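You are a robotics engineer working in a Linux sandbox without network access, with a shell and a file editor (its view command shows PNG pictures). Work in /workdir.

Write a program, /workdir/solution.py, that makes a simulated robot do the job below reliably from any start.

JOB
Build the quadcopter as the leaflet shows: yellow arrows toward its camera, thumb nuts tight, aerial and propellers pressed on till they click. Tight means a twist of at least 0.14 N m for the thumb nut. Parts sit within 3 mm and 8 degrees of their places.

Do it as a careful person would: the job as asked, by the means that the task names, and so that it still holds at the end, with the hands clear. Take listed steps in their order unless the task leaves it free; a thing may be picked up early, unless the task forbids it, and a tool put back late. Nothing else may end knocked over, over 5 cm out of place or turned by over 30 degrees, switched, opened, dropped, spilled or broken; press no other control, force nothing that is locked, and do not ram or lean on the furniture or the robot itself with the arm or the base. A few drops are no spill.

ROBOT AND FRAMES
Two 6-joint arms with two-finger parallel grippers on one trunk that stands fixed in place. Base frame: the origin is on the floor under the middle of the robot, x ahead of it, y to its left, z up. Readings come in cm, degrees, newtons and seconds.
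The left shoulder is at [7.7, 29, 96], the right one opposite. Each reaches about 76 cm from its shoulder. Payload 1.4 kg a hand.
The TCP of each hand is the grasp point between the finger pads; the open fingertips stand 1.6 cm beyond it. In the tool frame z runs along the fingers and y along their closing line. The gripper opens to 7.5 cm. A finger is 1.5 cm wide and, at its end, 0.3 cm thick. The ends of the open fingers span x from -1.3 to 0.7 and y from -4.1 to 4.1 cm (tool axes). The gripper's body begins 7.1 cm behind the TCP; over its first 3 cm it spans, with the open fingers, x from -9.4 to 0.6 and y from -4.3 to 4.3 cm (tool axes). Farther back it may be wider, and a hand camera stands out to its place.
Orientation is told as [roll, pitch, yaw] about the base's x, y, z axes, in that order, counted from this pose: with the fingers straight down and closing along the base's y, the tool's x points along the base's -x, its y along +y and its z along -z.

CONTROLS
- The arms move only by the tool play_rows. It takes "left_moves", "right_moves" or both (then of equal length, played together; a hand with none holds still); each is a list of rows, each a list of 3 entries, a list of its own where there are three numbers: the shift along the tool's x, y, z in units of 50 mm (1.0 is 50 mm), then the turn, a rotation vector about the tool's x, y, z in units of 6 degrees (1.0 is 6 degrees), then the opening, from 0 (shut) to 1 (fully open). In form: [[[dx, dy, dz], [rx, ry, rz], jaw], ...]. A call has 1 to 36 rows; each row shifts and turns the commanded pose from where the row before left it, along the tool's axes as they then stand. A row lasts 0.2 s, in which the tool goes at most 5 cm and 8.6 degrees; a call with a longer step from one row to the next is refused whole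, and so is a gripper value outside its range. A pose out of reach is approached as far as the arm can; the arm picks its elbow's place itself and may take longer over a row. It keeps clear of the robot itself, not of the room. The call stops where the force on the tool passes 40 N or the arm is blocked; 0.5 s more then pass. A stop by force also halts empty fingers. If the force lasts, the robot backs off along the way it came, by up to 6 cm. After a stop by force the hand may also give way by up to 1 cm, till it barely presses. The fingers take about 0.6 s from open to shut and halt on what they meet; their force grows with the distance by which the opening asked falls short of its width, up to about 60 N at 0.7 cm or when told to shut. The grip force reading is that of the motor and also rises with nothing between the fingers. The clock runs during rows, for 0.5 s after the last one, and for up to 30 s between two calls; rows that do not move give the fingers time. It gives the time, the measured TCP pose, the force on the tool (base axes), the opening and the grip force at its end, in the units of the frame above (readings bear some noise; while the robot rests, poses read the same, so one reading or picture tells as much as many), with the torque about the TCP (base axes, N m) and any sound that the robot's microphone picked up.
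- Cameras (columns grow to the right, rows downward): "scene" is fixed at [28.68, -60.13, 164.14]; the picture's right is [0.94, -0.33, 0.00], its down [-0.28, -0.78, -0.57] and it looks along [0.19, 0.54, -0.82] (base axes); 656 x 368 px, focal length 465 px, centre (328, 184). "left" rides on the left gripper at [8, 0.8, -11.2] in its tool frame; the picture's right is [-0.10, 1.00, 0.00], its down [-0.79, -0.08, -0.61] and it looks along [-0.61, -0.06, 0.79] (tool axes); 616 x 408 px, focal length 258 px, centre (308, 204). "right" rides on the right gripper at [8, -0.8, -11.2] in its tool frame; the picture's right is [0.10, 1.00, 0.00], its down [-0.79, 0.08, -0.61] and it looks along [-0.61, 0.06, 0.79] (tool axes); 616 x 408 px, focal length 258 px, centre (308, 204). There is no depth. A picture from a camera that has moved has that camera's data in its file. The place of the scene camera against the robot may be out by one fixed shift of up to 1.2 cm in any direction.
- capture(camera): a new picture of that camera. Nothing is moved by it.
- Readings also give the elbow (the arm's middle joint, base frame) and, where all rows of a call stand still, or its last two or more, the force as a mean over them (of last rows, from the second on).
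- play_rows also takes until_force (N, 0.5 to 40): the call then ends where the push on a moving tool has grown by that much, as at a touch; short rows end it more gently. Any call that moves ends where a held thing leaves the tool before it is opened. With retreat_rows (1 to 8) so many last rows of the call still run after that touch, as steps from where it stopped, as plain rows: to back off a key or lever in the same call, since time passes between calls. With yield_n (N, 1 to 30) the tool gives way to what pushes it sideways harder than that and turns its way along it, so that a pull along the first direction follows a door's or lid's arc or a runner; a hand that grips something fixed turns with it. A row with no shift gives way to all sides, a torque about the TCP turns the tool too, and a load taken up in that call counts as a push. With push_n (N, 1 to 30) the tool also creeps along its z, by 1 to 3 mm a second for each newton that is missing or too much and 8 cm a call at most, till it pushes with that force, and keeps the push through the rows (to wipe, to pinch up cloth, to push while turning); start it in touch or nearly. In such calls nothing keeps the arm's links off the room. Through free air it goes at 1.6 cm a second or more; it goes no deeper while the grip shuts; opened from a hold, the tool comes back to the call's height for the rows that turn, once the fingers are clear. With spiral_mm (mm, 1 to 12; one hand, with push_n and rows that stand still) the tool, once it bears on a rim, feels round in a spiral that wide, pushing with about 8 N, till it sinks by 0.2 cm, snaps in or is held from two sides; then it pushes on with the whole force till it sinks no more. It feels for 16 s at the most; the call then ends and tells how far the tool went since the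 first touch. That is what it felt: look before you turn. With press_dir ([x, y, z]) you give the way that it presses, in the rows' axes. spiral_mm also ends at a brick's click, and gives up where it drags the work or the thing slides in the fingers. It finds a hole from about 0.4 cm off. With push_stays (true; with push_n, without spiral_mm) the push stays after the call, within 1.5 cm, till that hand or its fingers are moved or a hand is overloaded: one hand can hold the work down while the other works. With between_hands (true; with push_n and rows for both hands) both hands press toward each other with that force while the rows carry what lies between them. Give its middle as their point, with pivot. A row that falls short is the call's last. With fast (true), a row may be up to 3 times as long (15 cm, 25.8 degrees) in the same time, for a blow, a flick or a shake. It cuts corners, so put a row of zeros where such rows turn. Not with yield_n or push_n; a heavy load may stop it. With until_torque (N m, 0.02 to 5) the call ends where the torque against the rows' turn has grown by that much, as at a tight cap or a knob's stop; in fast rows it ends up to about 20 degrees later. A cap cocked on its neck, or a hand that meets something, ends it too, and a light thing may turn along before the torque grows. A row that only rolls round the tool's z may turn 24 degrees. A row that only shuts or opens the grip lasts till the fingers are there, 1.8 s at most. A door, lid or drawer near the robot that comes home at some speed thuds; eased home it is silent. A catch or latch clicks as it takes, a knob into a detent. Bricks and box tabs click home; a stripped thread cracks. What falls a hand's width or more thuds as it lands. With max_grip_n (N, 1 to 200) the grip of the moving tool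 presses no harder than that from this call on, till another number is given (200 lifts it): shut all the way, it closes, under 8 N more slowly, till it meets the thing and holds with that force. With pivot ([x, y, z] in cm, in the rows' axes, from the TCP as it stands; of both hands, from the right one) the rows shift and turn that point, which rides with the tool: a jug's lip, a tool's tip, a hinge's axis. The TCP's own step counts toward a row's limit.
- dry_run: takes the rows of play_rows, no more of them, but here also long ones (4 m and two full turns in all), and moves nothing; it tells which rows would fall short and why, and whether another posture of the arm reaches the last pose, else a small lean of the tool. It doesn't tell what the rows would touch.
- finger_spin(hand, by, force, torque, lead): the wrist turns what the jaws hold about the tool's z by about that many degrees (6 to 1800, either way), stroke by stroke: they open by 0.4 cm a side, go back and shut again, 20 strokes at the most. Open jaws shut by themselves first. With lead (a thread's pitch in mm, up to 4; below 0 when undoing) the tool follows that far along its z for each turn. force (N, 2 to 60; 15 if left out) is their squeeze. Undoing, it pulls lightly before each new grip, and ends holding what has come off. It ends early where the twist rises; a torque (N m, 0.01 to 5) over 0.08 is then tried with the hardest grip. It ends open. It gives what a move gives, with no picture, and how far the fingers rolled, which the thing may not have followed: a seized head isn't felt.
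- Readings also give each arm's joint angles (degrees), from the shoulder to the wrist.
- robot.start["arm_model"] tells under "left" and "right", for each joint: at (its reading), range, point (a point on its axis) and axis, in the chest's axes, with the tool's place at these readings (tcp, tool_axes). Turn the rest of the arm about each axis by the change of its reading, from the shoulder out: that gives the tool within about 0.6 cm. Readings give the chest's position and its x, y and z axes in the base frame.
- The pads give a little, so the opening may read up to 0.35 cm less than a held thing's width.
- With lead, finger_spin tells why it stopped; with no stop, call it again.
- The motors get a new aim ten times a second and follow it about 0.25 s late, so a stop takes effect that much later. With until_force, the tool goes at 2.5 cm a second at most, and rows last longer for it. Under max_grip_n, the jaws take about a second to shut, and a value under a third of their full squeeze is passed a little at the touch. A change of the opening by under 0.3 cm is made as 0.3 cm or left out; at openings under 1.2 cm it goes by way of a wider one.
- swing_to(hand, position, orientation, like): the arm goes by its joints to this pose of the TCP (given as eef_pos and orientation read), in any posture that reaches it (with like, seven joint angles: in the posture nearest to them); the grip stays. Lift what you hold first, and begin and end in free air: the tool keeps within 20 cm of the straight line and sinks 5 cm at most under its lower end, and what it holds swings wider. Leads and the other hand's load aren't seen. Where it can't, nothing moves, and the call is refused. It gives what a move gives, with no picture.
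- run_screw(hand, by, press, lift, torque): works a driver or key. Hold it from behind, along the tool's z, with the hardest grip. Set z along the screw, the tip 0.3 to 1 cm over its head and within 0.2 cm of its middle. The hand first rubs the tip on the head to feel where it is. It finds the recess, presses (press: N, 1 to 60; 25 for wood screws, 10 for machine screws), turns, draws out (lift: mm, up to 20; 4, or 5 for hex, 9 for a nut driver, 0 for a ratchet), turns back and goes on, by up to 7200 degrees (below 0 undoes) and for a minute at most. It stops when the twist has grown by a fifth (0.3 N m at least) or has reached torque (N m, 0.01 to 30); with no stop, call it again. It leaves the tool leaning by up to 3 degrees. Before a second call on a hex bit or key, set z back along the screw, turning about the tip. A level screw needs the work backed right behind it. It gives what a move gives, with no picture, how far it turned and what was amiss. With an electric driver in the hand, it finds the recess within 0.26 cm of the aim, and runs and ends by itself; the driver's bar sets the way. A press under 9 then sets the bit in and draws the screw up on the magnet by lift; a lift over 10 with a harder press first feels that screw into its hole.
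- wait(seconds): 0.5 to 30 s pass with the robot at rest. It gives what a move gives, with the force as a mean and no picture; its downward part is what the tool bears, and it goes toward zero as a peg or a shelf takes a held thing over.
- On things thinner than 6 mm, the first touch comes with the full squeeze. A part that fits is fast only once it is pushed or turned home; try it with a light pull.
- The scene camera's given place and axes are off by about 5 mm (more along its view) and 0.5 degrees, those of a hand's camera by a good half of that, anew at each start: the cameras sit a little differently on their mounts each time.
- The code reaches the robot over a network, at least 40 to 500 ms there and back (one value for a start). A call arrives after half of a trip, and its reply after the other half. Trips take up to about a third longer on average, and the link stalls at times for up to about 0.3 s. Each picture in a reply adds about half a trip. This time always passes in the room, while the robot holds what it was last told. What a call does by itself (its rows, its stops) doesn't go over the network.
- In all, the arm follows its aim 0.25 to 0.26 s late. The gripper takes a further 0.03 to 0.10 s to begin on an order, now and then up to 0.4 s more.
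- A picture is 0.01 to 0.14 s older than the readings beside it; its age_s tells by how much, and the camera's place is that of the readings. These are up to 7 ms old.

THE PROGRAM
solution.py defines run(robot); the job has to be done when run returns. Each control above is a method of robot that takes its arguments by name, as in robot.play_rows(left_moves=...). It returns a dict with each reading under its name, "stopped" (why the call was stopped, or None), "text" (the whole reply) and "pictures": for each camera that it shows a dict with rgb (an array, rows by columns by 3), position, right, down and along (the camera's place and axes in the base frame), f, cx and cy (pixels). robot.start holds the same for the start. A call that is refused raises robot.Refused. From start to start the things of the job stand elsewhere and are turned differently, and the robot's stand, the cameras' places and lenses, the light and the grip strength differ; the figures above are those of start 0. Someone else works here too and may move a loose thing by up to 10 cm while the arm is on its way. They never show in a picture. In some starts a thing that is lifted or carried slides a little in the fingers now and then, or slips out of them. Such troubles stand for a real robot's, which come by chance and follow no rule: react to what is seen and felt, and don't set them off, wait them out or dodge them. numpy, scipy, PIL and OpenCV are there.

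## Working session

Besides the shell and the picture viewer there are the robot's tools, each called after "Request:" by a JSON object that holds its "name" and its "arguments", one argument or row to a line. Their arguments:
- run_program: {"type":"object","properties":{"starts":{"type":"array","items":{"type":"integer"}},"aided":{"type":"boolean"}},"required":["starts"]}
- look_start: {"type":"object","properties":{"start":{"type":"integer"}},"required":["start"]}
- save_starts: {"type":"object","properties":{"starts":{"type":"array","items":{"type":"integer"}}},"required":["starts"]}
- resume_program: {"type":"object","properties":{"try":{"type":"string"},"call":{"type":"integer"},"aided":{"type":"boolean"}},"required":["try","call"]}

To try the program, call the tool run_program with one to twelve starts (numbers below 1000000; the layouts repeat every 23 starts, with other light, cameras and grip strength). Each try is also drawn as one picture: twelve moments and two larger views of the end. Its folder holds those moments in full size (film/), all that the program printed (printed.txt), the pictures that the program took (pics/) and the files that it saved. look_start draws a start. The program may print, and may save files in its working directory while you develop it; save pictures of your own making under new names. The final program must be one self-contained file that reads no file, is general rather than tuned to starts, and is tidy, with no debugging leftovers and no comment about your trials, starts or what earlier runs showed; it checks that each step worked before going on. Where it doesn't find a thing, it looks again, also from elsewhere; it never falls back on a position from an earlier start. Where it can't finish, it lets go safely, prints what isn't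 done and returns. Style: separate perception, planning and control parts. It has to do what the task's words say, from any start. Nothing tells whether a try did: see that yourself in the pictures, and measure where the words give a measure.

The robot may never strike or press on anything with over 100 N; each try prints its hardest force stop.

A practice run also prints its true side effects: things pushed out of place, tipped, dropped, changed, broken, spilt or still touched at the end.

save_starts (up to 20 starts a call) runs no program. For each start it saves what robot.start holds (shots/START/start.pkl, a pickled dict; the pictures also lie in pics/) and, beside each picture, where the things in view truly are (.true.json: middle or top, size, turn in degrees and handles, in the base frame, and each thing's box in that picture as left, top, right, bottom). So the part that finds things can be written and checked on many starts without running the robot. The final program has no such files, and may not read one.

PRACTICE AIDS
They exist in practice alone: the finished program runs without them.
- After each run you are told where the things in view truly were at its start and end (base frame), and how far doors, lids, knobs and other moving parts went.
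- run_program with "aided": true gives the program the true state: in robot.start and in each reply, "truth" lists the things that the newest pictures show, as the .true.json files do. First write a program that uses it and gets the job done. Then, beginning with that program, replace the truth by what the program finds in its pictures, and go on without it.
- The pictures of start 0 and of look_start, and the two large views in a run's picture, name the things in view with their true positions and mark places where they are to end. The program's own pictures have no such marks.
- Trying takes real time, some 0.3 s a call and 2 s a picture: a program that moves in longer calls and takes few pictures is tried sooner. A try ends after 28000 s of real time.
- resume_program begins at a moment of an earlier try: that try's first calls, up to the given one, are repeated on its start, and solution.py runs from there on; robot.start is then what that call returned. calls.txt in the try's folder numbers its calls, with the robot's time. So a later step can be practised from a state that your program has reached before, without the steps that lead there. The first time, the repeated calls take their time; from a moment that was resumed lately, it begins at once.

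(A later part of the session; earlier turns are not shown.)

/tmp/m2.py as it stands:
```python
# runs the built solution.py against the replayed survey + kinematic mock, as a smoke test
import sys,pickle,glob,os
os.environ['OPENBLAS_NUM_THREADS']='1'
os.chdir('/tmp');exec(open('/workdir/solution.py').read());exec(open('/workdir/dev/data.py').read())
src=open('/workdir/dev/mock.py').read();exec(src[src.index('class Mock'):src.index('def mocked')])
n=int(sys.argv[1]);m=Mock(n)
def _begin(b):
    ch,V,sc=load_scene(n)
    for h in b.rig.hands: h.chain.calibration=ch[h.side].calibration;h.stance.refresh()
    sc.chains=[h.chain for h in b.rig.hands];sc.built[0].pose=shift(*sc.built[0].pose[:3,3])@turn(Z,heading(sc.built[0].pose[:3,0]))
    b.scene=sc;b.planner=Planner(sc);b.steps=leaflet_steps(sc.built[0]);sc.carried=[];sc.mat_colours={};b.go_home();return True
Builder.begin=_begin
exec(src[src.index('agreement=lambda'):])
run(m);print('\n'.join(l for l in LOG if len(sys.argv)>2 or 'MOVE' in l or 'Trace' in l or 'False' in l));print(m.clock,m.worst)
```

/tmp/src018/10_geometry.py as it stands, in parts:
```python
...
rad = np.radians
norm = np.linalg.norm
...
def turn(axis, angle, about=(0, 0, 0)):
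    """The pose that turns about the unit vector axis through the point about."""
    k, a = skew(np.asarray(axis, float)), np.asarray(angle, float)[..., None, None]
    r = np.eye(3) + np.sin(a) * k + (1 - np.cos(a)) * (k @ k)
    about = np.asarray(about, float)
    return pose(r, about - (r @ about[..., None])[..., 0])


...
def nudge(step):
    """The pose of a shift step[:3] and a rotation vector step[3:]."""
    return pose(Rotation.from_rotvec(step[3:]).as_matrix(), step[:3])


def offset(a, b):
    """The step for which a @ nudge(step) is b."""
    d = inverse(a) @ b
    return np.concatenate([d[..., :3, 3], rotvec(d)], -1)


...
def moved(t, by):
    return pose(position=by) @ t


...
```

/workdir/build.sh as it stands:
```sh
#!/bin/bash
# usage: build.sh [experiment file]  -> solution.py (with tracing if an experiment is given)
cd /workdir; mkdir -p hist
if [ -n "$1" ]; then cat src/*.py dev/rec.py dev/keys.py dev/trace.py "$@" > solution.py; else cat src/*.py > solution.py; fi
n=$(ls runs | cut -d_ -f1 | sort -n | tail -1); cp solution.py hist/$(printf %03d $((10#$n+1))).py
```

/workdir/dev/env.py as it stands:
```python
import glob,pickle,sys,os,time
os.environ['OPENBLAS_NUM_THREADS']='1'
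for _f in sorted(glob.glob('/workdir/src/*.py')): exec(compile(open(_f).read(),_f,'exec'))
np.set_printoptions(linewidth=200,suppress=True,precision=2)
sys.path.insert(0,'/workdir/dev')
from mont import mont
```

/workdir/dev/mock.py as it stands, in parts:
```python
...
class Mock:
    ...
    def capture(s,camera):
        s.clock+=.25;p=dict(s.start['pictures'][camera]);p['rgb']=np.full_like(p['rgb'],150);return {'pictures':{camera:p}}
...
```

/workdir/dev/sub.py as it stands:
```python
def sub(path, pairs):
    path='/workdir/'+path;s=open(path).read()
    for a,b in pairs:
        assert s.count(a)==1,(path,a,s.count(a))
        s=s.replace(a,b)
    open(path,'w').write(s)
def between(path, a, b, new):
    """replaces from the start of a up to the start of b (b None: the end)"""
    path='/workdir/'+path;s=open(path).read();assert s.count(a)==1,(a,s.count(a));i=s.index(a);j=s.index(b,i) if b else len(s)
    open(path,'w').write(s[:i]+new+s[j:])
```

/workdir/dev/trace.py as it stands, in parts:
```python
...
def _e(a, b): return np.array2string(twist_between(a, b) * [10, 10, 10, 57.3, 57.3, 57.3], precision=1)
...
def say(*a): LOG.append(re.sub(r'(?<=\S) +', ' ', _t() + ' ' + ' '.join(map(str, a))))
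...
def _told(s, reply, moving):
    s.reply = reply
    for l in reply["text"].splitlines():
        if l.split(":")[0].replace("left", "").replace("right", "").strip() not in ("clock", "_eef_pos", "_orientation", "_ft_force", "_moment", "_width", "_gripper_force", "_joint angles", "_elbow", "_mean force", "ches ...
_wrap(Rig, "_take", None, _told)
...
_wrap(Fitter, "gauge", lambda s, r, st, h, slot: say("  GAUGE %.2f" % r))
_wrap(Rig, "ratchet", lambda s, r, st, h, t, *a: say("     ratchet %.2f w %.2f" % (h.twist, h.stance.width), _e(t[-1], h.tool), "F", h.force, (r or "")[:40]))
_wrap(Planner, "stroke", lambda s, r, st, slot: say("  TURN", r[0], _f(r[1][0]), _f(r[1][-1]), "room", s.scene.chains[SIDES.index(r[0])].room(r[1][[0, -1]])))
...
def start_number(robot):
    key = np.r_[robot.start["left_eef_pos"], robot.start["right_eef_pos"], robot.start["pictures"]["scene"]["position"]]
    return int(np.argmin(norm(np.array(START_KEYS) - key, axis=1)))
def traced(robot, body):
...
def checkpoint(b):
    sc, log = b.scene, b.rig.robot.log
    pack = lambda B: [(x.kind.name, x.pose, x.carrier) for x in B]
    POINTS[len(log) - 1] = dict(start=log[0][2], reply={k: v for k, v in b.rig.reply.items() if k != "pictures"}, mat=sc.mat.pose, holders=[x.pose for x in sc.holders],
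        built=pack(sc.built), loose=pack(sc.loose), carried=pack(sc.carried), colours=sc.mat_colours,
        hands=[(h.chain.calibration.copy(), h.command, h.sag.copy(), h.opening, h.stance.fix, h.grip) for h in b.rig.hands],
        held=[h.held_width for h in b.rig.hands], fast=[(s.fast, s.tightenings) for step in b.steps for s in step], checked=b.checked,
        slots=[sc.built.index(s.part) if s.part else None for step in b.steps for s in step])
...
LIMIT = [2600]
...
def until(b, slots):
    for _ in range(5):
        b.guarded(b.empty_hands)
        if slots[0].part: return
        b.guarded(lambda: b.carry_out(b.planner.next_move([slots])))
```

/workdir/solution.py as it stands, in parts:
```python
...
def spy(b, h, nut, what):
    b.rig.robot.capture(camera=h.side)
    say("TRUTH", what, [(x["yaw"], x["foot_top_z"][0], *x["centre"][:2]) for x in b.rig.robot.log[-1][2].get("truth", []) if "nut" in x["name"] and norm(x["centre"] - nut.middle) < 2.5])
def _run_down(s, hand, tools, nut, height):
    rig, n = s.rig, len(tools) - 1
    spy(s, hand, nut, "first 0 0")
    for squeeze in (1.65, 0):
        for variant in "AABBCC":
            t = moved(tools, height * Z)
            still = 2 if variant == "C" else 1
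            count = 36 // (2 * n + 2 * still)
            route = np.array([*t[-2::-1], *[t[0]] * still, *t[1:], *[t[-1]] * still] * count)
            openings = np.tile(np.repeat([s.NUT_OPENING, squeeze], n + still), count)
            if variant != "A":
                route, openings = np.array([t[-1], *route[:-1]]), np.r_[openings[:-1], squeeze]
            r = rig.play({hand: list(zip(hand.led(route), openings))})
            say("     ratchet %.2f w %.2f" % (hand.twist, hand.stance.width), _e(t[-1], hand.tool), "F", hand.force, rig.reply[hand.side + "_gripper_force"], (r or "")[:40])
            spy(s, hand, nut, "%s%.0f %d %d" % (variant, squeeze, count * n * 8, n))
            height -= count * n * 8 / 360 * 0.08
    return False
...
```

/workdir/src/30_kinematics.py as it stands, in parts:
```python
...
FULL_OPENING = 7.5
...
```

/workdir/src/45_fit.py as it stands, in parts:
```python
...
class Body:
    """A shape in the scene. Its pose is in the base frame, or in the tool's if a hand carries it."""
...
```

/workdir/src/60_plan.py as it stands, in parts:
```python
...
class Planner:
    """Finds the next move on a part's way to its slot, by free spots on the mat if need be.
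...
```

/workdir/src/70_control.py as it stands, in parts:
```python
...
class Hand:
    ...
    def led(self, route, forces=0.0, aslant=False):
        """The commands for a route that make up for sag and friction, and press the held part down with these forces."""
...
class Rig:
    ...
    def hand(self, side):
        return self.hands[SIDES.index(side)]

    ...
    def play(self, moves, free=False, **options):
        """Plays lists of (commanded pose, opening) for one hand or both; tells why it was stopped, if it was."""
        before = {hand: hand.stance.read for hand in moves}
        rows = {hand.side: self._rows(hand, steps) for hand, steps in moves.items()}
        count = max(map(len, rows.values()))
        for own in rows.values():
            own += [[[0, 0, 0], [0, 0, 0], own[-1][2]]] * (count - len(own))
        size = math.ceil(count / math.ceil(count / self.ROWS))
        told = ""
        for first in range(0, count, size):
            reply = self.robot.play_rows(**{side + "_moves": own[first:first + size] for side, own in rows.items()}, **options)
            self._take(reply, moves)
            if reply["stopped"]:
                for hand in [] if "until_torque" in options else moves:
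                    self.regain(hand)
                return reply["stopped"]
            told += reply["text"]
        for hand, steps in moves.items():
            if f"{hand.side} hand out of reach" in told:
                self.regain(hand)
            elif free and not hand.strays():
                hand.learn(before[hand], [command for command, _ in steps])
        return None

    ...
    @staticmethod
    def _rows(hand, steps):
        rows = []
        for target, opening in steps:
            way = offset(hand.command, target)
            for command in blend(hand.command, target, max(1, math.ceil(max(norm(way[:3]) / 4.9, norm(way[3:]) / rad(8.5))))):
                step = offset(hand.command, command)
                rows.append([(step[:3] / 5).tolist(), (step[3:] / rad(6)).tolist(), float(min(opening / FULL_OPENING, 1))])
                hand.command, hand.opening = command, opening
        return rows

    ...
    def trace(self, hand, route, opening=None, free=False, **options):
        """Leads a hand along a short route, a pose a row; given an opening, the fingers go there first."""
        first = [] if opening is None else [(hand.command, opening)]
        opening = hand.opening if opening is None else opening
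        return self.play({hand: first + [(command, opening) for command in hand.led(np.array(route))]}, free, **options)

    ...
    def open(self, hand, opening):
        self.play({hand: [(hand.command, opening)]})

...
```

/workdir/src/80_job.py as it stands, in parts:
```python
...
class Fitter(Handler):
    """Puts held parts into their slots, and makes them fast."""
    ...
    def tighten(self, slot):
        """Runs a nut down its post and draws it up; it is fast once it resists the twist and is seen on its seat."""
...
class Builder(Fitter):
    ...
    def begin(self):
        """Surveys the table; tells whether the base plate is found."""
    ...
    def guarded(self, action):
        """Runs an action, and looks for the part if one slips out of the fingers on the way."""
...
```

```bash
cd /workdir && cat > /tmp/e.py <<'E'
exec(open('/workdir/dev/sub.py').read())
sub('src/70_control.py',[
("""        rows = {hand.side: self._rows(hand, steps) for hand, steps in moves.items()}
""","""        rows = {hand.side: self._rows(hand, steps, 3 if "fast" in options else 1) for hand, steps in moves.items()}
"""),
("""    def _rows(hand, steps):
        rows = []
""","""    def _rows(hand, steps, pace):
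        \"\"\"The rows to these steps. The robot counts in hundredths of a cm and of a degree, so each row makes up for the last.\"\"\"
        rows = []
"""),
("""max(1, math.ceil(max(norm(way[:3]) / 4.9, norm(way[3:]) / rad(8.5))))):
                step = offset(hand.command, command)
                rows.append([(step[:3] / 5).tolist(), (step[3:] / rad(6)).tolist(), float(min(opening / FULL_OPENING, 1))])
                hand.command, hand.opening = command, opening
""","""max(1, math.ceil(max(norm(way[:3]) / 4.9, norm(way[3:]) / rad(8.5)) / pace))):
                step = offset(hand.command, command)
                cm, degrees = step[:3].round(2), np.degrees(step[3:]).round(2)
                rows.append([(cm / 5).tolist(), (degrees / 6).tolist(), float(min(opening / FULL_OPENING, 1))])
                hand.command, hand.opening = hand.command @ nudge(np.r_[cm, rad(degrees)]), opening
""")])
E
python3 /tmp/e.py
cat > dev/x_nut.py <<'E'
LIMIT[0] = 300
_fixed = Planner.fixed_relief
GHOSTS = []
Planner.fixed_relief = lambda s, ghosts=(), without=None: _fixed(s, [*ghosts, *GHOSTS], without)
Fitter.holds_fast = lambda s, h: True
def spy(b, h, nut, what):
    b.rig.robot.capture(camera=h.side)
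    say("TRUTH", what, [(x["yaw"], x["foot_top_z"][0], *x["centre"][:2]) for x in b.rig.robot.log[-1][2].get("truth", []) if "nut" in x["name"] and norm(x["centre"] - nut.middle) < 2.5])
def _run_down(s, hand, tools, nut, height):
    rig, total = s.rig, (len(tools) - 1) * 8
    spy(s, hand, nut, "first 0 0")
    for n, still in ((3, 1), (3, 1), (2, 1), (2, 1), (2, 2), (2, 2), (1, 2), (1, 2), (1, 1), (1, 1)):
        if total / n > 24.5: n += 1
        if total == 16 and n == 3: n = 2
        t = moved(turn(Z, -rad(np.linspace(0, total, n + 1)), nut.middle) @ tools[0], height * Z)
        count = min(36 // (2 * n + 2 * still), 170 // total)
        route = np.array([*t[-2::-1], *[t[0]] * still, *t[1:], *[t[-1]] * still] * count)
        openings = np.tile(np.repeat([s.NUT_OPENING, 1.65], n + still), count)
        r = rig.play({hand: list(zip(hand.led(route), openings))}, fast=True)
        say("     ratchet %.2f w %.2f" % (hand.twist, hand.stance.width), _e(t[-1], hand.tool), "F", hand.force, rig.reply[hand.side + "_gripper_force"], (r or "")[:40])
        spy(s, hand, nut, "n%ds%d %d %d" % (n, still, count * total, total))
        height -= count * total / 360 * 0.07
    return False
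Fitter.run_down = _run_down
def run(robot):
    n = start_number(robot)
    def body(b):
        b.begin(); checkpoint(b)
        GHOSTS.extend(Body(s.kind.shape, s.goal) for step in b.steps[1:4] for s in step)
        slot = b.steps[4][(3, 2, 3, 0)[n % 4]]
        until(b, [slot])
        if slot.part: b.guarded(lambda: b.tighten(slot))
    traced(robot, body)
E
./build.sh dev/x_nut.py; timeout 500 python3 /tmp/m2.py 3 2>&1 | tail -8 | cut -c1-200; grep -h GAUGE runs/020_start*/trace.txt | awk '{printf "%s ", $4}'; cat dev/keys.py | head -c 300
```

```text
  File "<string>", line 3056, in _run_down
  File "<string>", line 2922, in call
  File "<string>", line 2268, in play
  File "<string>", line 2897, in call
  File "<string>", line 11, in play_rows
AssertionError: [[0.004, -0.018, 0.002], [-0.7616666666666667, 0.016666666666666666, -2.091666666666667], 0.348400975090657]

35.84999999999999 []
0.46 0.29 0.48 0.25 0.48 0.42 0.44 0.20 0.47 0.32 0.48 0.22 0.49 0.25 0.48 0.32 0.48 0.29 0.48 0.26 0.50 0.28 0.46 0.26 START_KEYS = [[31, 12, 100, 26, -46, 100, 29, -60, 164], [31, 13, 97, 26, -47, 97, 20, 75, 143], [31, 13, 97, 28, -17, 103, 29, -3, 184], [28, 43, 97, 23, -49, 97, 18, -19, 184], [32, 11, 97, 24, -48, 97, 31, -96, 115], [26, 46, 97, 30, -14, 97, 22, 69, 158], [28, 43, 97, 33, -22, 97, 13, 42, 173], 
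```

```bash
cd /workdir && grep -n "assert" dev/mock.py | head; grep -n "def play_rows" dev/mock.py
```

```text
14:                assert norm(r[0])<=1.0001 and norm(r[1])*6<=8.6 and 0<=r[2]<=1,r
9:    def play_rows(s,**kw):
```

```bash
cd /workdir && sed -i '14s/norm(r\[0\])<=1.0001 and norm(r\[1\])\*6<=8.6/norm(r[0])<=1.0001*(1+2*("fast" in kw)) and norm(r[1])*6<=8.6*(1+2*("fast" in kw))/' dev/mock.py && timeout 500 python3 /tmp/m2.py 3 2>&1 | tail -8 | cut -c1-200
```

```text
   2.5 #1 MOVE thumb nut right (41.2,-26.1,77.1) L19 b-13 -> (51.9,-11.1,82.7) L20 b75 front left thumb nut cost 1.5
  27.4 #24 FITTED front left thumb nut False
 105.7 #53 TIGHT front left thumb nut False [0. 0. 0. 0. 0. 0.]
105.99999999999997 []
```

Request:
{"name": "run_program", "arguments": {
  "starts": [47,48,49,50,51,52,54,56,57,58],
  "aided": true
}}

```text
start 47: the program ran to its end; ended at 212 s after 90 calls; force stops 0; side effects: none; picture: runs/021_start47/film.png
truly, at the start (base frame, cm): motor arm middle [52.7, 21.0, 77.0], turned -3.0 degrees; motor arm middle [61.4, 10.2, 77.0], turned -147.0 degrees; motor arm middle [41.7, 35.0, 77.7], turned -97.0 degrees; motor arm middle [55.0, 32.3, 77.7], turned -90.0 degrees; power board middle [68.8, -10.4, 75.8], turned 33.0 degrees; spacer middle [47.4, 5.7, 76.1], turned -92.0 degrees; spacer middle [39.6, 23.7, 76.1], turned 89.0 degrees; spacer middle [46.1, -8.8, 76.1], turned 40.0 degrees; spacer middle [42.1, 8.9, 76.1], turned -160.0 degrees; controller deck middle [74.7, -37.7, 76.4], turned 48.0 degrees; thumb nut middle [40.6, -2.8, 75.6], turned -81.0 degrees; thumb nut middle [45.8, -14.7, 75.6], turned -83.0 degrees; thumb nut middle [45.4, -2.6, 75.6], turned 160.0 degrees; thumb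 nut middle [43.2, -21.1, 75.6], turned 19.0 degrees; satellite aerial middle [71.7, 33.2, 76.2], turned 9.0 degrees; propeller middle [39.5, -39.0, 76.6], turned -90.0 degrees
truly, at the end (base frame, cm): motor arm middle [52.7, 21.0, 77.0], turned -3.0 degrees; motor arm middle [61.4, 10.2, 77.0], turned -147.0 degrees; motor arm middle [41.7, 35.0, 77.7], turned -97.0 degrees; motor arm middle [55.0, 32.3, 77.7], turned -90.0 degrees; power board middle [68.8, -10.4, 75.8], turned 33.0 degrees; spacer middle [47.4, 5.7, 76.1], turned -92.0 degrees; spacer middle [46.1, -8.8, 76.1], turned 40.0 degrees; spacer middle [42.1, 8.9, 76.1], turned -161.0 degrees; controller deck middle [74.7, -37.7, 76.4], turned 48.0 degrees; thumb nut middle [40.6, -2.8, 75.6], turned -81.0 degrees; thumb nut middle [45.8, -14.7, 75.6], turned -83.0 degrees; thumb nut middle [58.5, -6.0, 81.3], turned 121.0 degrees; thumb nut middle [43.2, -21.1, 75.6], turned 19.0 degrees; satellite aerial middle [71.7, 33.2, 76.2], turned 9.0 degrees; propeller middle [39.5, -39.0, 76.6], turned -90.0 degrees; propeller middle [54.1, -19.5, 75.8], turned 177.0 degrees

start 48: the program ran to its end; ended at 185 s after 94 calls; force stops 0; side effects: none; picture: runs/021_start48/film.png
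truly, at the start (base frame, cm): motor arm middle [49.8, 37.6, 77.7], turned -96.0 degrees; motor arm middle [65.3, 15.4, 77.0], turned -117.0 degrees; motor arm middle [41.0, 32.3, 77.7], turned -90.0 degrees; motor arm middle [56.3, 33.6, 77.7], turned -96.0 degrees; power board middle [66.4, -20.3, 76.3], turned 9.0 degrees; spacer middle [50.5, 22.8, 76.1], turned 156.0 degrees; spacer middle [56.6, 10.3, 76.1], turned -9.0 degrees; spacer middle [57.5, 15.7, 76.1], turned 38.0 degrees; spacer middle [44.4, 21.8, 76.1], turned -81.0 degrees; controller deck middle [66.0, -39.0, 77.2], turned -90.0 degrees; thumb nut middle [44.5, -9.6, 75.6], turned 167.0 degrees; thumb nut middle [35.8, -27.4, 75.6], turned 77.0 degrees; thumb nut middle [46.6, -14.6, 75.6], turned -165.0 degrees; thumb nut middle [43.8, -5.7, 75.6], turned -48.0 degrees; satellite aerial middle [68.5, -1.5, 76.2], turned -12.0 degrees; propeller middle [45.0, -41.2, 75.8], turned -109.0 degrees
truly, at the end (base frame, cm): motor arm middle [49.8, 37.6, 77.7], turned -96.0 degrees; motor arm middle [65.3, 15.4, 77.0], turned -117.0 degrees; motor arm middle [41.0, 32.3, 77.7], turned -90.0 degrees; motor arm middle [56.3, 33.6, 77.7], turned -96.0 degrees; power board middle [66.4, -20.3, 76.3], turned 9.0 degrees; spacer middle [50.5, 22.8, 76.1], turned 156.0 degrees; spacer middle [56.6, 10.3, 76.1], turned -9.0 degrees; spacer middle [57.5, 15.7, 76.1], turned 38.0 degrees; spacer middle [44.4, 21.8, 76.1], turned -81.0 degrees; controller deck middle [66.0, -39.0, 77.2], turned -90.0 degrees; thumb nut middle [44.5, -9.6, 75.6], turned 167.0 degrees; thumb nut middle [58.5, 0.0, 81.3], turned -136.0 degrees; thumb nut middle [46.6, -14.6, 75.6], turned -165.0 degrees; thumb nut middle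 [43.8, -5.7, 75.6], turned -48.0 degrees; satellite aerial middle [68.5, -1.5, 76.2], turned -12.0 degrees; propeller middle [45.0, -41.2, 75.8], turned -109.0 degrees

start 49: the program ran to its end; ended at 185 s after 91 calls; force stops 0; side effects: none; picture: runs/021_start49/film.png
truly, at the start (base frame, cm): motor arm middle [48.0, 27.3, 77.7], turned -90.0 degrees; motor arm middle [70.1, 6.5, 77.0], turned -60.0 degrees; motor arm middle [38.3, 30.9, 77.7], turned -104.0 degrees; motor arm middle [55.0, 27.3, 77.7], turned -90.0 degrees; power board middle [66.0, -31.5, 76.6], turned -90.0 degrees; spacer middle [36.4, 13.6, 76.1], turned -150.0 degrees; spacer middle [47.2, 2.7, 76.1], turned 81.0 degrees; spacer middle [42.9, -12.9, 76.1], turned 142.0 degrees; spacer middle [43.8, 16.2, 76.1], turned -76.0 degrees; controller deck middle [61.9, -19.2, 76.4], turned 156.0 degrees; thumb nut middle [38.0, -15.2, 75.6], turned -30.0 degrees; thumb nut middle [47.7, -16.0, 75.6], turned 44.0 degrees; thumb nut middle [44.3, -6.6, 75.6], turned -101.0 degrees; thumb nut middle [42.1, -26.6, 75.6], turned -54.0 degrees; satellite aerial middle [66.0, 18.3, 76.2], turned 160.0 degrees; propeller middle [37.5, -42.9, 75.8], turned -72.0 degrees
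truly, at the end (base frame, cm): motor arm middle [48.0, 27.3, 77.7], turned -90.0 degrees; motor arm middle [70.1, 6.5, 77.0], turned -60.0 degrees; motor arm middle [38.3, 30.9, 77.7], turned -104.0 degrees; motor arm middle [55.0, 27.3, 77.7], turned -90.0 degrees; power board middle [66.0, -31.5, 76.6], turned -90.0 degrees; spacer middle [47.2, 2.7, 76.1], turned 81.0 degrees; spacer middle [42.9, -12.9, 76.1], turned 142.0 degrees; spacer middle [43.8, 16.2, 76.1], turned -76.0 degrees; controller deck middle [61.9, -19.2, 76.4], turned 156.0 degrees; thumb nut middle [38.0, -15.2, 75.6], turned -30.0 degrees; thumb nut middle [47.7, -16.0, 75.6], turned 44.0 degrees; thumb nut middle [44.3, -6.6, 75.6], turned -101.0 degrees; thumb nut middle [58.5, -5.0, 81.2], turned -148.0 degrees; satellite aerial middle [66.0, 18.3, 76.2], turned 160.0 degrees; propeller middle [37.5, -42.9, 75.8], turned -72.0 degrees; propeller middle [50.5, -44.0, 76.6], turned -90.0 degrees

start 50: the program ran to its end; ended at 207 s after 90 calls; force stops 0; side effects: none; picture: runs/021_start50/film.png
truly, at the start (base frame, cm): motor arm middle [68.4, 31.0, 76.9], turned -173.0 degrees; motor arm middle [60.7, 5.5, 77.0], turned -109.0 degrees; motor arm middle [41.0, 27.3, 77.7], turned -90.0 degrees; motor arm middle [55.0, 27.3, 77.7], turned -90.0 degrees; power board middle [68.9, -23.6, 75.8], turned 80.0 degrees; spacer middle [43.0, -12.7, 76.1], turned -70.0 degrees; spacer middle [47.8, 26.8, 76.1], turned 40.0 degrees; spacer middle [42.8, 12.0, 76.1], turned -107.0 degrees; spacer middle [46.9, 10.4, 76.1], turned 68.0 degrees; controller deck middle [68.3, -36.7, 77.2], turned -58.0 degrees; thumb nut middle [38.7, -16.2, 75.6], turned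 73.0 degrees; thumb nut middle [54.6, -34.3, 75.6], turned -98.0 degrees; thumb nut middle [43.8, -25.8, 75.6], turned -175.0 degrees; thumb nut middle [36.1, -22.3, 75.6], turned 0.0 degrees; satellite aerial middle [69.0, 18.0, 76.2], turned 177.0 degrees; propeller middle [36.3, -43.0, 75.8], turned 89.0 degrees
truly, at the end (base frame, cm): motor arm middle [68.4, 31.0, 76.9], turned -173.0 degrees; motor arm middle [60.7, 5.5, 77.0], turned -109.0 degrees; motor arm middle [41.0, 27.3, 77.7], turned -90.0 degrees; motor arm middle [55.0, 27.3, 77.7], turned -90.0 degrees; power board middle [68.9, -23.6, 75.8], turned 80.0 degrees; spacer middle [43.0, -12.7, 76.1], turned -70.0 degrees; spacer middle [47.8, 26.8, 76.1], turned 40.0 degrees; spacer middle [42.8, 12.0, 76.1], turned -107.0 degrees; spacer middle [46.9, 10.4, 76.1], turned 68.0 degrees; controller deck middle [68.3, -36.7, 77.2], turned -58.0 degrees; thumb nut middle [52.5, -11.0, 81.2], turned -4.0 degrees; thumb nut middle [54.6, -34.3, 75.6], turned -98.0 degrees; thumb nut middle [36.1, -22.3, 75.6], turned 0.0 degrees; satellite aerial middle [69.0, 18.0, 76.2], turned 177.0 degrees; propeller middle [36.3, -43.0, 75.8], turned 89.0 degrees; propeller middle [51.5, -19.9, 75.8], turned 23.0 degrees

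start 51: the program ran to its end; ended at 195 s after 90 calls; force stops 0; side effects: none; picture: runs/021_start51/film.png
truly, at the start (base frame, cm): motor arm middle [48.0, 37.3, 77.7], turned -90.0 degrees; motor arm middle [66.6, 26.6, 77.0], turned -34.0 degrees; motor arm middle [40.4, 27.6, 77.0], turned -85.0 degrees; motor arm middle [57.8, 41.1, 77.7], turned -68.0 degrees; power board middle [68.6, -7.1, 75.8], turned 69.0 degrees; spacer middle [54.9, 26.5, 76.1], turned 2.0 degrees; spacer middle [37.3, 5.8, 76.1], turned -88.0 degrees; spacer middle [58.0, -6.8, 76.1], turned 142.0 degrees; spacer middle [47.4, 12.0, 76.1], turned 108.0 degrees; controller deck middle [66.0, -34.0, 77.2], turned -90.0 degrees; thumb nut middle [44.0, -8.2, 75.6], turned -169.0 degrees; thumb nut middle [39.4, -21.5, 76.2], turned -148.0 degrees; thumb nut middle [35.8, -10.6, 75.6], turned -44.0 degrees; thumb nut middle [39.2, -2.3, 75.6], turned -68.0 degrees; satellite aerial middle [71.5, 39.3, 76.2], turned 103.0 degrees; propeller middle [39.5, -34.0, 76.6], turned -90.0 degrees
truly, at the end (base frame, cm): motor arm middle [48.0, 37.3, 77.7], turned -90.0 degrees; motor arm middle [66.6, 26.6, 77.0], turned -34.0 degrees; motor arm middle [40.4, 27.6, 77.0], turned -85.0 degrees; motor arm middle [57.8, 41.1, 77.7], turned -68.0 degrees; power board middle [68.6, -7.1, 75.8], turned 69.0 degrees; spacer middle [54.9, 26.5, 76.1], turned 2.0 degrees; spacer middle [47.4, 12.0, 76.1], turned 108.0 degrees; thumb nut middle [44.0, -8.2, 75.6], turned -169.0 degrees; thumb nut middle [58.5, 5.0, 81.3], turned 164.0 degrees; satellite aerial middle [71.5, 39.3, 76.2], turned 103.0 degrees; propeller middle [39.5, -34.0, 76.6], turned -90.0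 degrees; propeller middle [47.1, -31.2, 75.8], turned 133.0 degrees; propeller middle [45.4, -13.3, 75.8], turned 6.0 degrees; quad frame plate middle [53.9, 2.0, 78.1], turned -90.0 degrees; quad project board middle [54.5, 2.0, 75.3], turned -90.0 degrees; wing project board middle [53.7, 0.0, 62.4], turned -90.0 degrees

start 52: the program ran to its end; ended at 217 s after 101 calls; force stops 0; side effects: none; picture: runs/021_start52/film.png
truly, at the start (base frame, cm): motor arm middle [47.9, 22.7, 77.0], turned -89.0 degrees; motor arm middle [75.5, 23.4, 76.6], turned -154.0 degrees; motor arm middle [41.0, 27.3, 77.7], turned -90.0 degrees; motor arm middle [55.0, 27.3, 77.7], turned -90.0 degrees; power board middle [66.0, -31.5, 76.6], turned -90.0 degrees; spacer middle [52.2, 0.4, 76.1], turned 10.0 degrees; spacer middle [55.6, 0.8, 76.1], turned -43.0 degrees; spacer middle [53.8, 13.0, 75.6], turned 100.0 degrees; spacer middle [52.7, 18.4, 76.1], turned 152.0 degrees; controller deck middle [72.8, -44.1, 76.6], turned -104.0 degrees; thumb nut middle [36.6, -28.2, 75.6], turned 75.0 degrees; thumb nut middle [57.6, -43.2, 75.6], turned -141.0 degrees; thumb nut middle [43.9, -4.6, 75.6], turned 11.0 degrees; thumb nut middle [43.0, -0.4, 75.6], turned 51.0 degrees; satellite aerial middle [72.6, -2.3, 75.8], turned 7.0 degrees; propeller middle [57.1, -19.9, 75.8], turned -97.0 degrees
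truly, at the end (base frame, cm): motor arm middle [75.5, 23.4, 76.6], turned -154.0 degrees; motor arm middle [41.0, 27.3, 77.7], turned -90.0 degrees; motor arm middle [55.0, 27.3, 77.7], turned -90.0 degrees; spacer middle [52.2, 0.4, 76.1], turned 10.0 degrees; spacer middle [55.6, 0.8, 76.1], turned -43.0 degrees; spacer middle [53.8, 13.0, 75.6], turned 100.0 degrees; spacer middle [52.7, 18.4, 76.1], turned 152.0 degrees; controller deck middle [72.8, -44.1, 76.6], turned -104.0 degrees; thumb nut middle [58.6, -5.0, 81.3], turned 117.0 degrees; thumb nut middle [43.9, -4.6, 75.6], turned 11.0 degrees; thumb nut middle [43.0, -0.4, 75.6], turned 51.0 degrees; satellite aerial middle [72.7, -2.2, 75.8], turned 7.0 degrees; propeller middle [57.1, -19.9, 75.8], turned -97.0 degrees; propeller middle [41.2, -41.0, 75.8], turned -2.0 degrees; propeller middle [47.5, -21.2, 75.8], turned 177.0 degrees; quad frame plate middle [53.9, -8.0, 78.1], turned -91.0 degrees

start 54: the program ran to its end; ended at 199 s after 89 calls; force stops 0; side effects: none; picture: runs/021_start54/film.png
truly, at the start (base frame, cm): motor arm middle [49.7, 23.4, 77.0], turned 91.0 degrees; motor arm middle [67.2, 29.2, 77.0], turned -59.0 degrees; motor arm middle [36.5, 24.8, 77.0], turned -99.0 degrees; motor arm middle [55.0, 27.3, 77.7], turned -90.0 degrees; power board middle [67.0, -23.2, 75.8], turned -7.0 degrees; spacer middle [58.4, 7.2, 76.1], turned -161.0 degrees; spacer middle [42.8, 6.7, 76.1], turned -110.0 degrees; spacer middle [50.4, 2.1, 76.1], turned 23.0 degrees; spacer middle [44.4, 3.4, 76.1], turned 75.0 degrees; controller deck middle [64.3, -40.6, 77.1], turned -63.0 degrees; thumb nut middle [38.0, -14.7, 75.6], turned 101.0 degrees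; thumb nut middle [36.1, -6.4, 75.6], turned 76.0 degrees; thumb nut middle [37.2, -1.4, 75.6], turned -7.0 degrees; thumb nut middle [53.3, -14.8, 75.6], turned -78.0 degrees; satellite aerial middle [65.5, 10.5, 76.2], turned 105.0 degrees; propeller middle [39.5, -44.0, 76.6], turned -90.0 degrees
truly, at the end (base frame, cm): motor arm middle [49.7, 23.4, 77.0], turned 91.0 degrees; motor arm middle [67.2, 29.2, 77.0], turned -59.0 degrees; motor arm middle [36.5, 24.8, 77.0], turned -99.0 degrees; motor arm middle [55.0, 27.3, 77.7], turned -90.0 degrees; power board middle [67.0, -23.2, 75.8], turned -7.0 degrees; spacer middle [58.4, 7.2, 76.1], turned -161.0 degrees; spacer middle [42.8, 6.7, 76.1], turned -110.0 degrees; spacer middle [50.4, 2.1, 76.1], turned 23.0 degrees; spacer middle [44.4, 3.4, 76.1], turned 75.0 degrees; controller deck middle [64.3, -40.6, 77.1], turned -64.0 degrees; thumb nut middle [38.0, -14.7, 75.6], turned 101.0 degrees; thumb nut middle [58.5, -11.0, 81.4], turned -159.0 degrees; thumb nut middle [37.2, -1.4, 75.6], turned -7.0 degrees; thumb nut middle [53.3, -14.8, 75.6], turned -78.0 degrees; satellite aerial middle [65.5, 10.5, 76.2], turned 105.0 degrees; propeller middle [39.5, -44.0, 76.6], turned -90.0 degrees

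start 56: the program ran to its end; ended at 178 s after 92 calls; force stops 0; side effects: none; picture: runs/021_start56/film.png
truly, at the start (base frame, cm): motor arm middle [43.4, 45.9, 77.0], turned 61.0 degrees; motor arm middle [62.0, 47.3, 77.7], turned -90.0 degrees; motor arm middle [44.5, 25.2, 77.0], turned 178.0 degrees; motor arm middle [54.7, 49.2, 77.7], turned -87.0 degrees; power board middle [68.6, -9.2, 76.6], turned -55.0 degrees; spacer middle [45.1, 14.3, 76.1], turned 138.0 degrees; spacer middle [38.0, 4.7, 76.1], turned 154.0 degrees; spacer middle [36.6, 30.3, 76.1], turned 105.0 degrees; spacer middle [57.7, 37.4, 76.1], turned 107.0 degrees; controller deck middle [68.7, -24.5, 77.2], turned 51.0 degrees; thumb nut middle [39.4, -2.2, 75.6], turned -61.0 degrees; thumb nut middle [41.0, -18.5, 75.6], turned -1.0 degrees; thumb nut middle [41.3, -25.1, 75.6], turned 120.0 degrees; thumb nut middle [57.9, 2.5, 75.6], turned -120.0 degrees; satellite aerial middle [68.8, 44.6, 76.2], turned -161.0 degrees; propeller middle [35.9, -22.6, 75.8], turned -87.0 degrees
truly, at the end (base frame, cm): motor arm middle [43.4, 45.9, 77.0], turned 61.0 degrees; motor arm middle [62.0, 47.3, 77.7], turned -90.0 degrees; motor arm middle [44.5, 25.2, 77.0], turned 178.0 degrees; motor arm middle [54.7, 49.2, 77.7], turned -87.0 degrees; power board middle [68.6, -9.1, 76.6], turned -55.0 degrees; controller deck middle [68.7, -24.5, 77.2], turned 51.0 degrees; thumb nut middle [58.5, 9.0, 81.3], turned -86.0 degrees; thumb nut middle [41.0, -18.5, 75.6], turned -1.0 degrees; thumb nut middle [41.3, -25.1, 75.6], turned 120.0 degrees; thumb nut middle [57.9, 2.5, 75.6], turned -120.0 degrees; satellite aerial middle [68.8, 44.6, 76.2],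 turned -161.0 degrees; propeller middle [35.9, -22.6, 75.8], turned -87.0 degrees; propeller middle [49.5, -20.5, 75.8], turned 72.0 degrees; propeller middle [46.5, -1.6, 75.8], turned -74.0 degrees; propeller middle [57.9, -12.9, 75.8], turned 61.0 degrees; quad frame plate middle [53.9, 12.0, 78.1], turned -91.0 degrees

start 57: the program ran to its end; ended at 211 s after 94 calls; force stops 0; side effects: none; picture: runs/021_start57/film.png
truly, at the start (base frame, cm): motor arm middle [47.4, 39.3, 77.7], turned -92.0 degrees; motor arm middle [71.3, 38.3, 76.6], turned 171.0 degrees; motor arm middle [36.5, 29.4, 76.1], turned -62.0 degrees; motor arm middle [55.0, 37.3, 77.7], turned -90.0 degrees; power board middle [65.2, -17.6, 76.4], turned 11.0 degrees; spacer middle [46.6, -7.4, 76.1], turned 74.0 degrees; spacer middle [54.3, -7.6, 76.1], turned 171.0 degrees; spacer middle [57.8, 8.7, 76.1], turned -166.0 degrees; spacer middle [50.5, 18.8, 76.1], turned -20.0 degrees; controller deck middle [68.2, -3.1, 76.4], turned 149.0 degrees; thumb nut middle [57.6, -18.2, 75.6], turned -50.0 degrees; thumb nut middle [44.0, 4.3, 75.6], turned 156.0 degrees; thumb nut middle [40.5, -19.8, 75.6], turned -99.0 degrees; thumb nut middle [47.2, -14.3, 75.6], turned -105.0 degrees; satellite aerial middle [68.5, 10.4, 76.2], turned -132.0 degrees; propeller middle [39.5, -34.0, 76.6], turned -90.0 degrees
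truly, at the end (base frame, cm): motor arm middle [47.4, 39.3, 77.7], turned -92.0 degrees; motor arm middle [71.3, 38.3, 76.6], turned 171.0 degrees; motor arm middle [36.4, 29.4, 76.1], turned -62.0 degrees; motor arm middle [55.0, 37.3, 77.7], turned -90.0 degrees; power board middle [65.2, -17.6, 76.4], turned 11.0 degrees; spacer middle [46.6, -7.4, 76.1], turned 74.0 degrees; spacer middle [54.3, -7.6, 76.1], turned 171.0 degrees; spacer middle [57.8, 8.7, 76.1], turned -166.0 degrees; controller deck middle [68.2, -3.1, 76.4], turned 149.0 degrees; thumb nut middle [57.6, -18.2, 75.6], turned -50.0 degrees; thumb nut middle [44.0, 4.3, 75.6], turned 156.0 degrees; thumb nut middle [40.5, -19.8, 75.6], turned -99.0 degrees; thumb nut middle [58.5, -1.0, 81.3], turned -151.0 degrees; satellite aerial middle [68.5, 10.4, 76.2], turned -132.0 degrees; propeller middle [39.5, -34.0, 76.6], turned -90.0 degrees; propeller middle [50.5, -34.0, 76.6], turned -90.0 degrees

start 58: the program ran to its end; ended at 187 s after 92 calls; force stops 0; side effects: none; picture: runs/021_start58/film.png
truly, at the start (base frame, cm): motor arm middle [48.3, 38.4, 77.0], turned -87.0 degrees; motor arm middle [72.1, 35.2, 76.6], turned -166.0 degrees; motor arm middle [48.3, 18.1, 77.0], turned -16.0 degrees; motor arm middle [55.0, 42.3, 77.7], turned -90.0 degrees; power board middle [67.0, 3.9, 75.8], turned -49.0 degrees; spacer middle [66.6, 44.8, 76.1], turned 9.0 degrees; spacer middle [44.0, 11.4, 76.1], turned -161.0 degrees; spacer middle [48.1, -2.6, 76.1], turned -27.0 degrees; spacer middle [52.7, -3.6, 76.1], turned 158.0 degrees; controller deck middle [70.3, -10.8, 76.9], turned -95.0 degrees; thumb nut middle [36.7, 10.6, 75.6], turned -143.0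 degrees; thumb nut middle [44.9, -25.3, 75.6], turned 101.0 degrees; thumb nut middle [37.3, 6.4, 75.6], turned -110.0 degrees; thumb nut middle [36.9, -17.2, 75.6], turned 89.0 degrees; satellite aerial middle [71.9, 18.2, 76.2], turned 18.0 degrees; propeller middle [39.5, -29.0, 76.6], turned -90.0 degrees
truly, at the end (base frame, cm): motor arm middle [48.3, 38.4, 77.0], turned -87.0 degrees; motor arm middle [72.1, 35.2, 76.6], turned -166.0 degrees; motor arm middle [48.3, 18.1, 77.0], turned -16.0 degrees; motor arm middle [55.0, 42.3, 77.7], turned -90.0 degrees; power board middle [67.0, 3.9, 75.8], turned -50.0 degrees; spacer middle [66.6, 44.8, 76.1], turned 9.0 degrees; spacer middle [44.0, 11.4, 76.1], turned -161.0 degrees; spacer middle [48.1, -2.6, 76.1], turned -27.0 degrees; spacer middle [52.7, -3.6, 76.1], turned 158.0 degrees; controller deck middle [70.3, -10.8, 76.9], turned -94.0 degrees; thumb nut middle [36.7, 10.6, 75.6], turned -143.0 degrees; thumb nut middle [44.9, -25.3, 75.6], turned 101.0 degrees; thumb nut middle [58.5, 10.0, 81.4], turned 100.0 degrees; thumb nut middle [36.9, -17.2, 75.6], turned 89.0 degrees; satellite aerial middle [72.0, 18.2, 76.2], turned 18.0 degrees; propeller middle [39.5, -29.0, 76.6], turned -90.0 degrees
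```

```bash
cd /workdir && cat > /tmp/eff.py <<'E'
import re,glob,sys
for f in sorted(glob.glob(f'runs/{sys.argv[1]}_start*/trace.txt')):
    t=open(f).read().replace('np.float64','')
    rows=re.findall(r'TRUTH (\S+) (\d+) (\d+) \[\(([-\d.]+), ([-\d.]+), ([-\d.]+), ([-\d.]+)\)',t)
    miss=re.findall(r'ratchet ([-\d.]+) w ([\d.]+) \[(.*?)\]',t)
    out=[]
    for a,b,m in zip(rows,rows[1:],miss):
        d=(float(a[3])-float(b[3])+60)%360-60
        out.append('%s %d%% t%s (%s)'%(b[0],100*d/int(b[1]),m[0][1:],','.join(m[2].split()[:3])))
    print(f.split('/')[1][-2:],rows[-1][2] if rows else '',' | '.join(out), rows[-1][4:] if rows else '')
E
python3 /tmp/eff.py 021
```

```text
47 24 n3s1 93% t.09 (1.5,1.1,-2.4) | n3s1 93% t.10 (1.7,0.4,-1.6) | n2s1 93% t.07 (0.8,1.4,-2.3) | n2s1 94% t.10 (1.4,1.7,-3.8) | n2s2 90% t.02 (1.2,0.5,-1.8) | n2s2 97% t.04 (1.,0.5,-2.7) | n1s2 91% t.02 (0.2,-1.1,-2.3) | n1s2 81% t.05 (0.1,0.7,-2.7) | n1s1 86% t.02 (-0.4,-0.7,-2.7) | n1s1 90% t.02 (0.4,2.,-3.2) ('80.8', '58.4', '-6.0')
48 32 n3s1 96% t.06 (1.,0.2,0.2) | n3s1 92% t.06 (0.7,0.2,-0.2) | n2s1 96% t.03 (0.8,0.4,2.3) | n2s1 96% t.05 (0.2,0.5,0.7) | n2s2 92% t.04 (-0.1,0.2,-0.9) | n2s2 96% t.02 (-0.3,-0.4,-0.8) | n2s2 93% t.01 (0.7,0.8,1.6) | n2s2 92% t.03 (-0.7,0.3,-1.4) | n2s1 92% t.05 (0.3,1.3,0.9) | n2s1 95% t.07 (-0.3,0.6,0.8) ('80.7', '58.5', '0.0')
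49 40 n3s1 96% t.03 (-0.6,-0.5,-1.) | n3s1 96% t.02 (0.3,-0.5,-1.5) | n2s1 93% t.07 (-1.1,-0.4,0.1) | n2s1 96% t.04 (-0.,-0.3,0.9) | n2s2 94% t.04 (-0.8,-0.7,-0.7) | n2s2 96% t.00 (-1.3,-0.2,0.2) | n2s2 93% t.02 (-1.1,-0.6,-1.1) | n2s2 95% t0.02 (-0.6,-1.1,-0.5) | n2s1 95% t.04 (1.4,0.1,0.6) | n2s1 95% t.03 (0.4,-0.4,0.7) ('80.7', '58.5', '-5.0')
50 40 n3s1 97% t.04 (0.2,1.,0.1) | n3s1 97% t.03 (-0.2,0.4,-0.9) | n2s1 95% t.04 (0.5,0.1,0.7) | n2s1 95% t.03 (2.,0.4,1.) | n2s2 100% t.05 (0.7,1.2,0.4) | n2s2 95% t.01 (-0.7,0.5,-0.3) | n2s2 86% t.04 (-1.5,0.,-2.) | n2s2 98% t.04 (-0.9,0.3,-0.5) | n2s1 95% t.04 (1.2,1.,0.3) | n2s1 96% t.03 (1.2,1.2,1.) ('80.6', '52.5', '-11.0')
51 24 n3s1 96% t.05 (-0.2,0.7,-0.7) | n3s1 95% t.05 (-0.7,0.6,-1.1) | n2s1 95% t.04 (0.7,0.4,1.6) | n2s1 93% t.09 (0.1,0.4,0.5) | n2s2 95% t.04 (0.,1.3,3.6) | n2s2 92% t.00 (-0.2,0.3,1.9) | n1s2 72% t.05 (-0.2,-0.4,-0.3) | n1s2 95% t.05 (-1.7,-0.2,3.2) | n1s1 87% t.04 (0.3,-0.4,1.7) | n1s1 88% t.06 (-0.3,-0.2,2.2) ('80.7', '58.7', '5.0')
52 40 n3s1 95% t.03 (-0.3,-1.,-1.) | n3s1 95% t.02 (0.5,-0.5,-0.2) | n2s1 86% t.04 (0.9,0.5,-0.1) | n2s1 96% t.10 (0.7,0.3,-1.) | n2s2 95% t.00 (0.9,-0.2,-0.5) | n2s2 94% t.04 (-0.1,-0.7,-0.7) | n2s2 91% t.07 (1.1,-0.1,-1.4) | n2s2 95% t.01 (0.,-0.9,-1.1) | n2s1 96% t.01 (0.3,-0.1,-1.) | n2s1 96% t.05 (1.1,0.5,-0.) ('80.6', '58.6', '-5.0')
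54 16 n2s1 92% t.03 (-0.5,0.,-3.2) | n2s1 92% t.08 (1.,1.,-2.) | n2s1 93% t.12 (1.,0.8,-3.3) | n2s1 93% t.05 (0.3,-0.2,-0.8) | n2s2 95% t.04 (0.4,-0.2,-1.2) | n2s2 93% t.05 (0.2,0.3,-1.) | n1s2 97% t.03 (-0.5,1.1,-1.3) | n1s2 84% t.02 (-1.4,2.1,-2.3) | n1s1 77% t.06 (0.7,0.3,-1.3) | n1s1 85% t.00 (0.1,0.2,-2.2) ('80.9', '58.4', '-11.0')
56 40 n3s1 95% t.02 (-0.1,-0.2,-0.5) | n3s1 85% t.00 (-0.8,0.,-0.) | n2s1 93% t.04 (-1.1,0.9,-1.2) | n2s1 94% t.05 (-0.7,1.2,-1.5) | n2s2 93% t.05 (-0.1,0.2,0.) | n2s2 88% t.03 (-0.9,0.4,-0.1) | n2s2 90% t.03 (-0.2,0.5,-1.) | n2s2 91% t.03 (0.2,0.3,0.) | n2s1 81% t0.02 (-1.,0.9,-1.7) | n2s1 95% t.01 (-0.7,0.2,-0.3) ('80.7', '58.5', '9.0')
57 24 n3s1 94% t.01 (0.2,1.1,-0.6) | n3s1 93% t.04 (0.3,-0.6,-1.5) | n2s1 92% t.11 (0.5,-0.8,-2.) | n2s1 93% t.08 (0.1,0.7,-3.6) | n2s2 90% t.11 (-0.5,0.8,-1.8) | n2s2 58% t.03 (-0.5,-0.1,-0.4) | n1s2 90% t.02 (-1.2,-0.3,-0.9) | n1s2 93% t.00 (0.1,-1.,-1.3) | n1s1 89% t.02 (0.4,-1.2,-2.2) | n1s1 84% t.01 (-0.2,-0.7,-1.7) ('80.7', '58.4', '-1.2')
58 16 n2s1 91% t.06 (2.,1.,2.8) | n2s1 91% t.06 (2.1,1.6,3.1) | n2s1 73% t.04 (1.7,0.7,1.7) | n2s1 88% t.02 (1.3,0.5,2.9) | n2s2 93% t.03 (1.6,1.5,1.7) | n2s2 93% t.02 (1.4,0.4,1.6) | n1s2 77% t.03 (0.9,0.8,1.3) | n1s2 91% t.03 (1.3,0.8,1.6) | n1s1 84% t.03 (0.3,0.3,1.6) | n1s1 88% t.02 (1.6,0.7,3.) ('80.8', '58.6', '10.1')
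```

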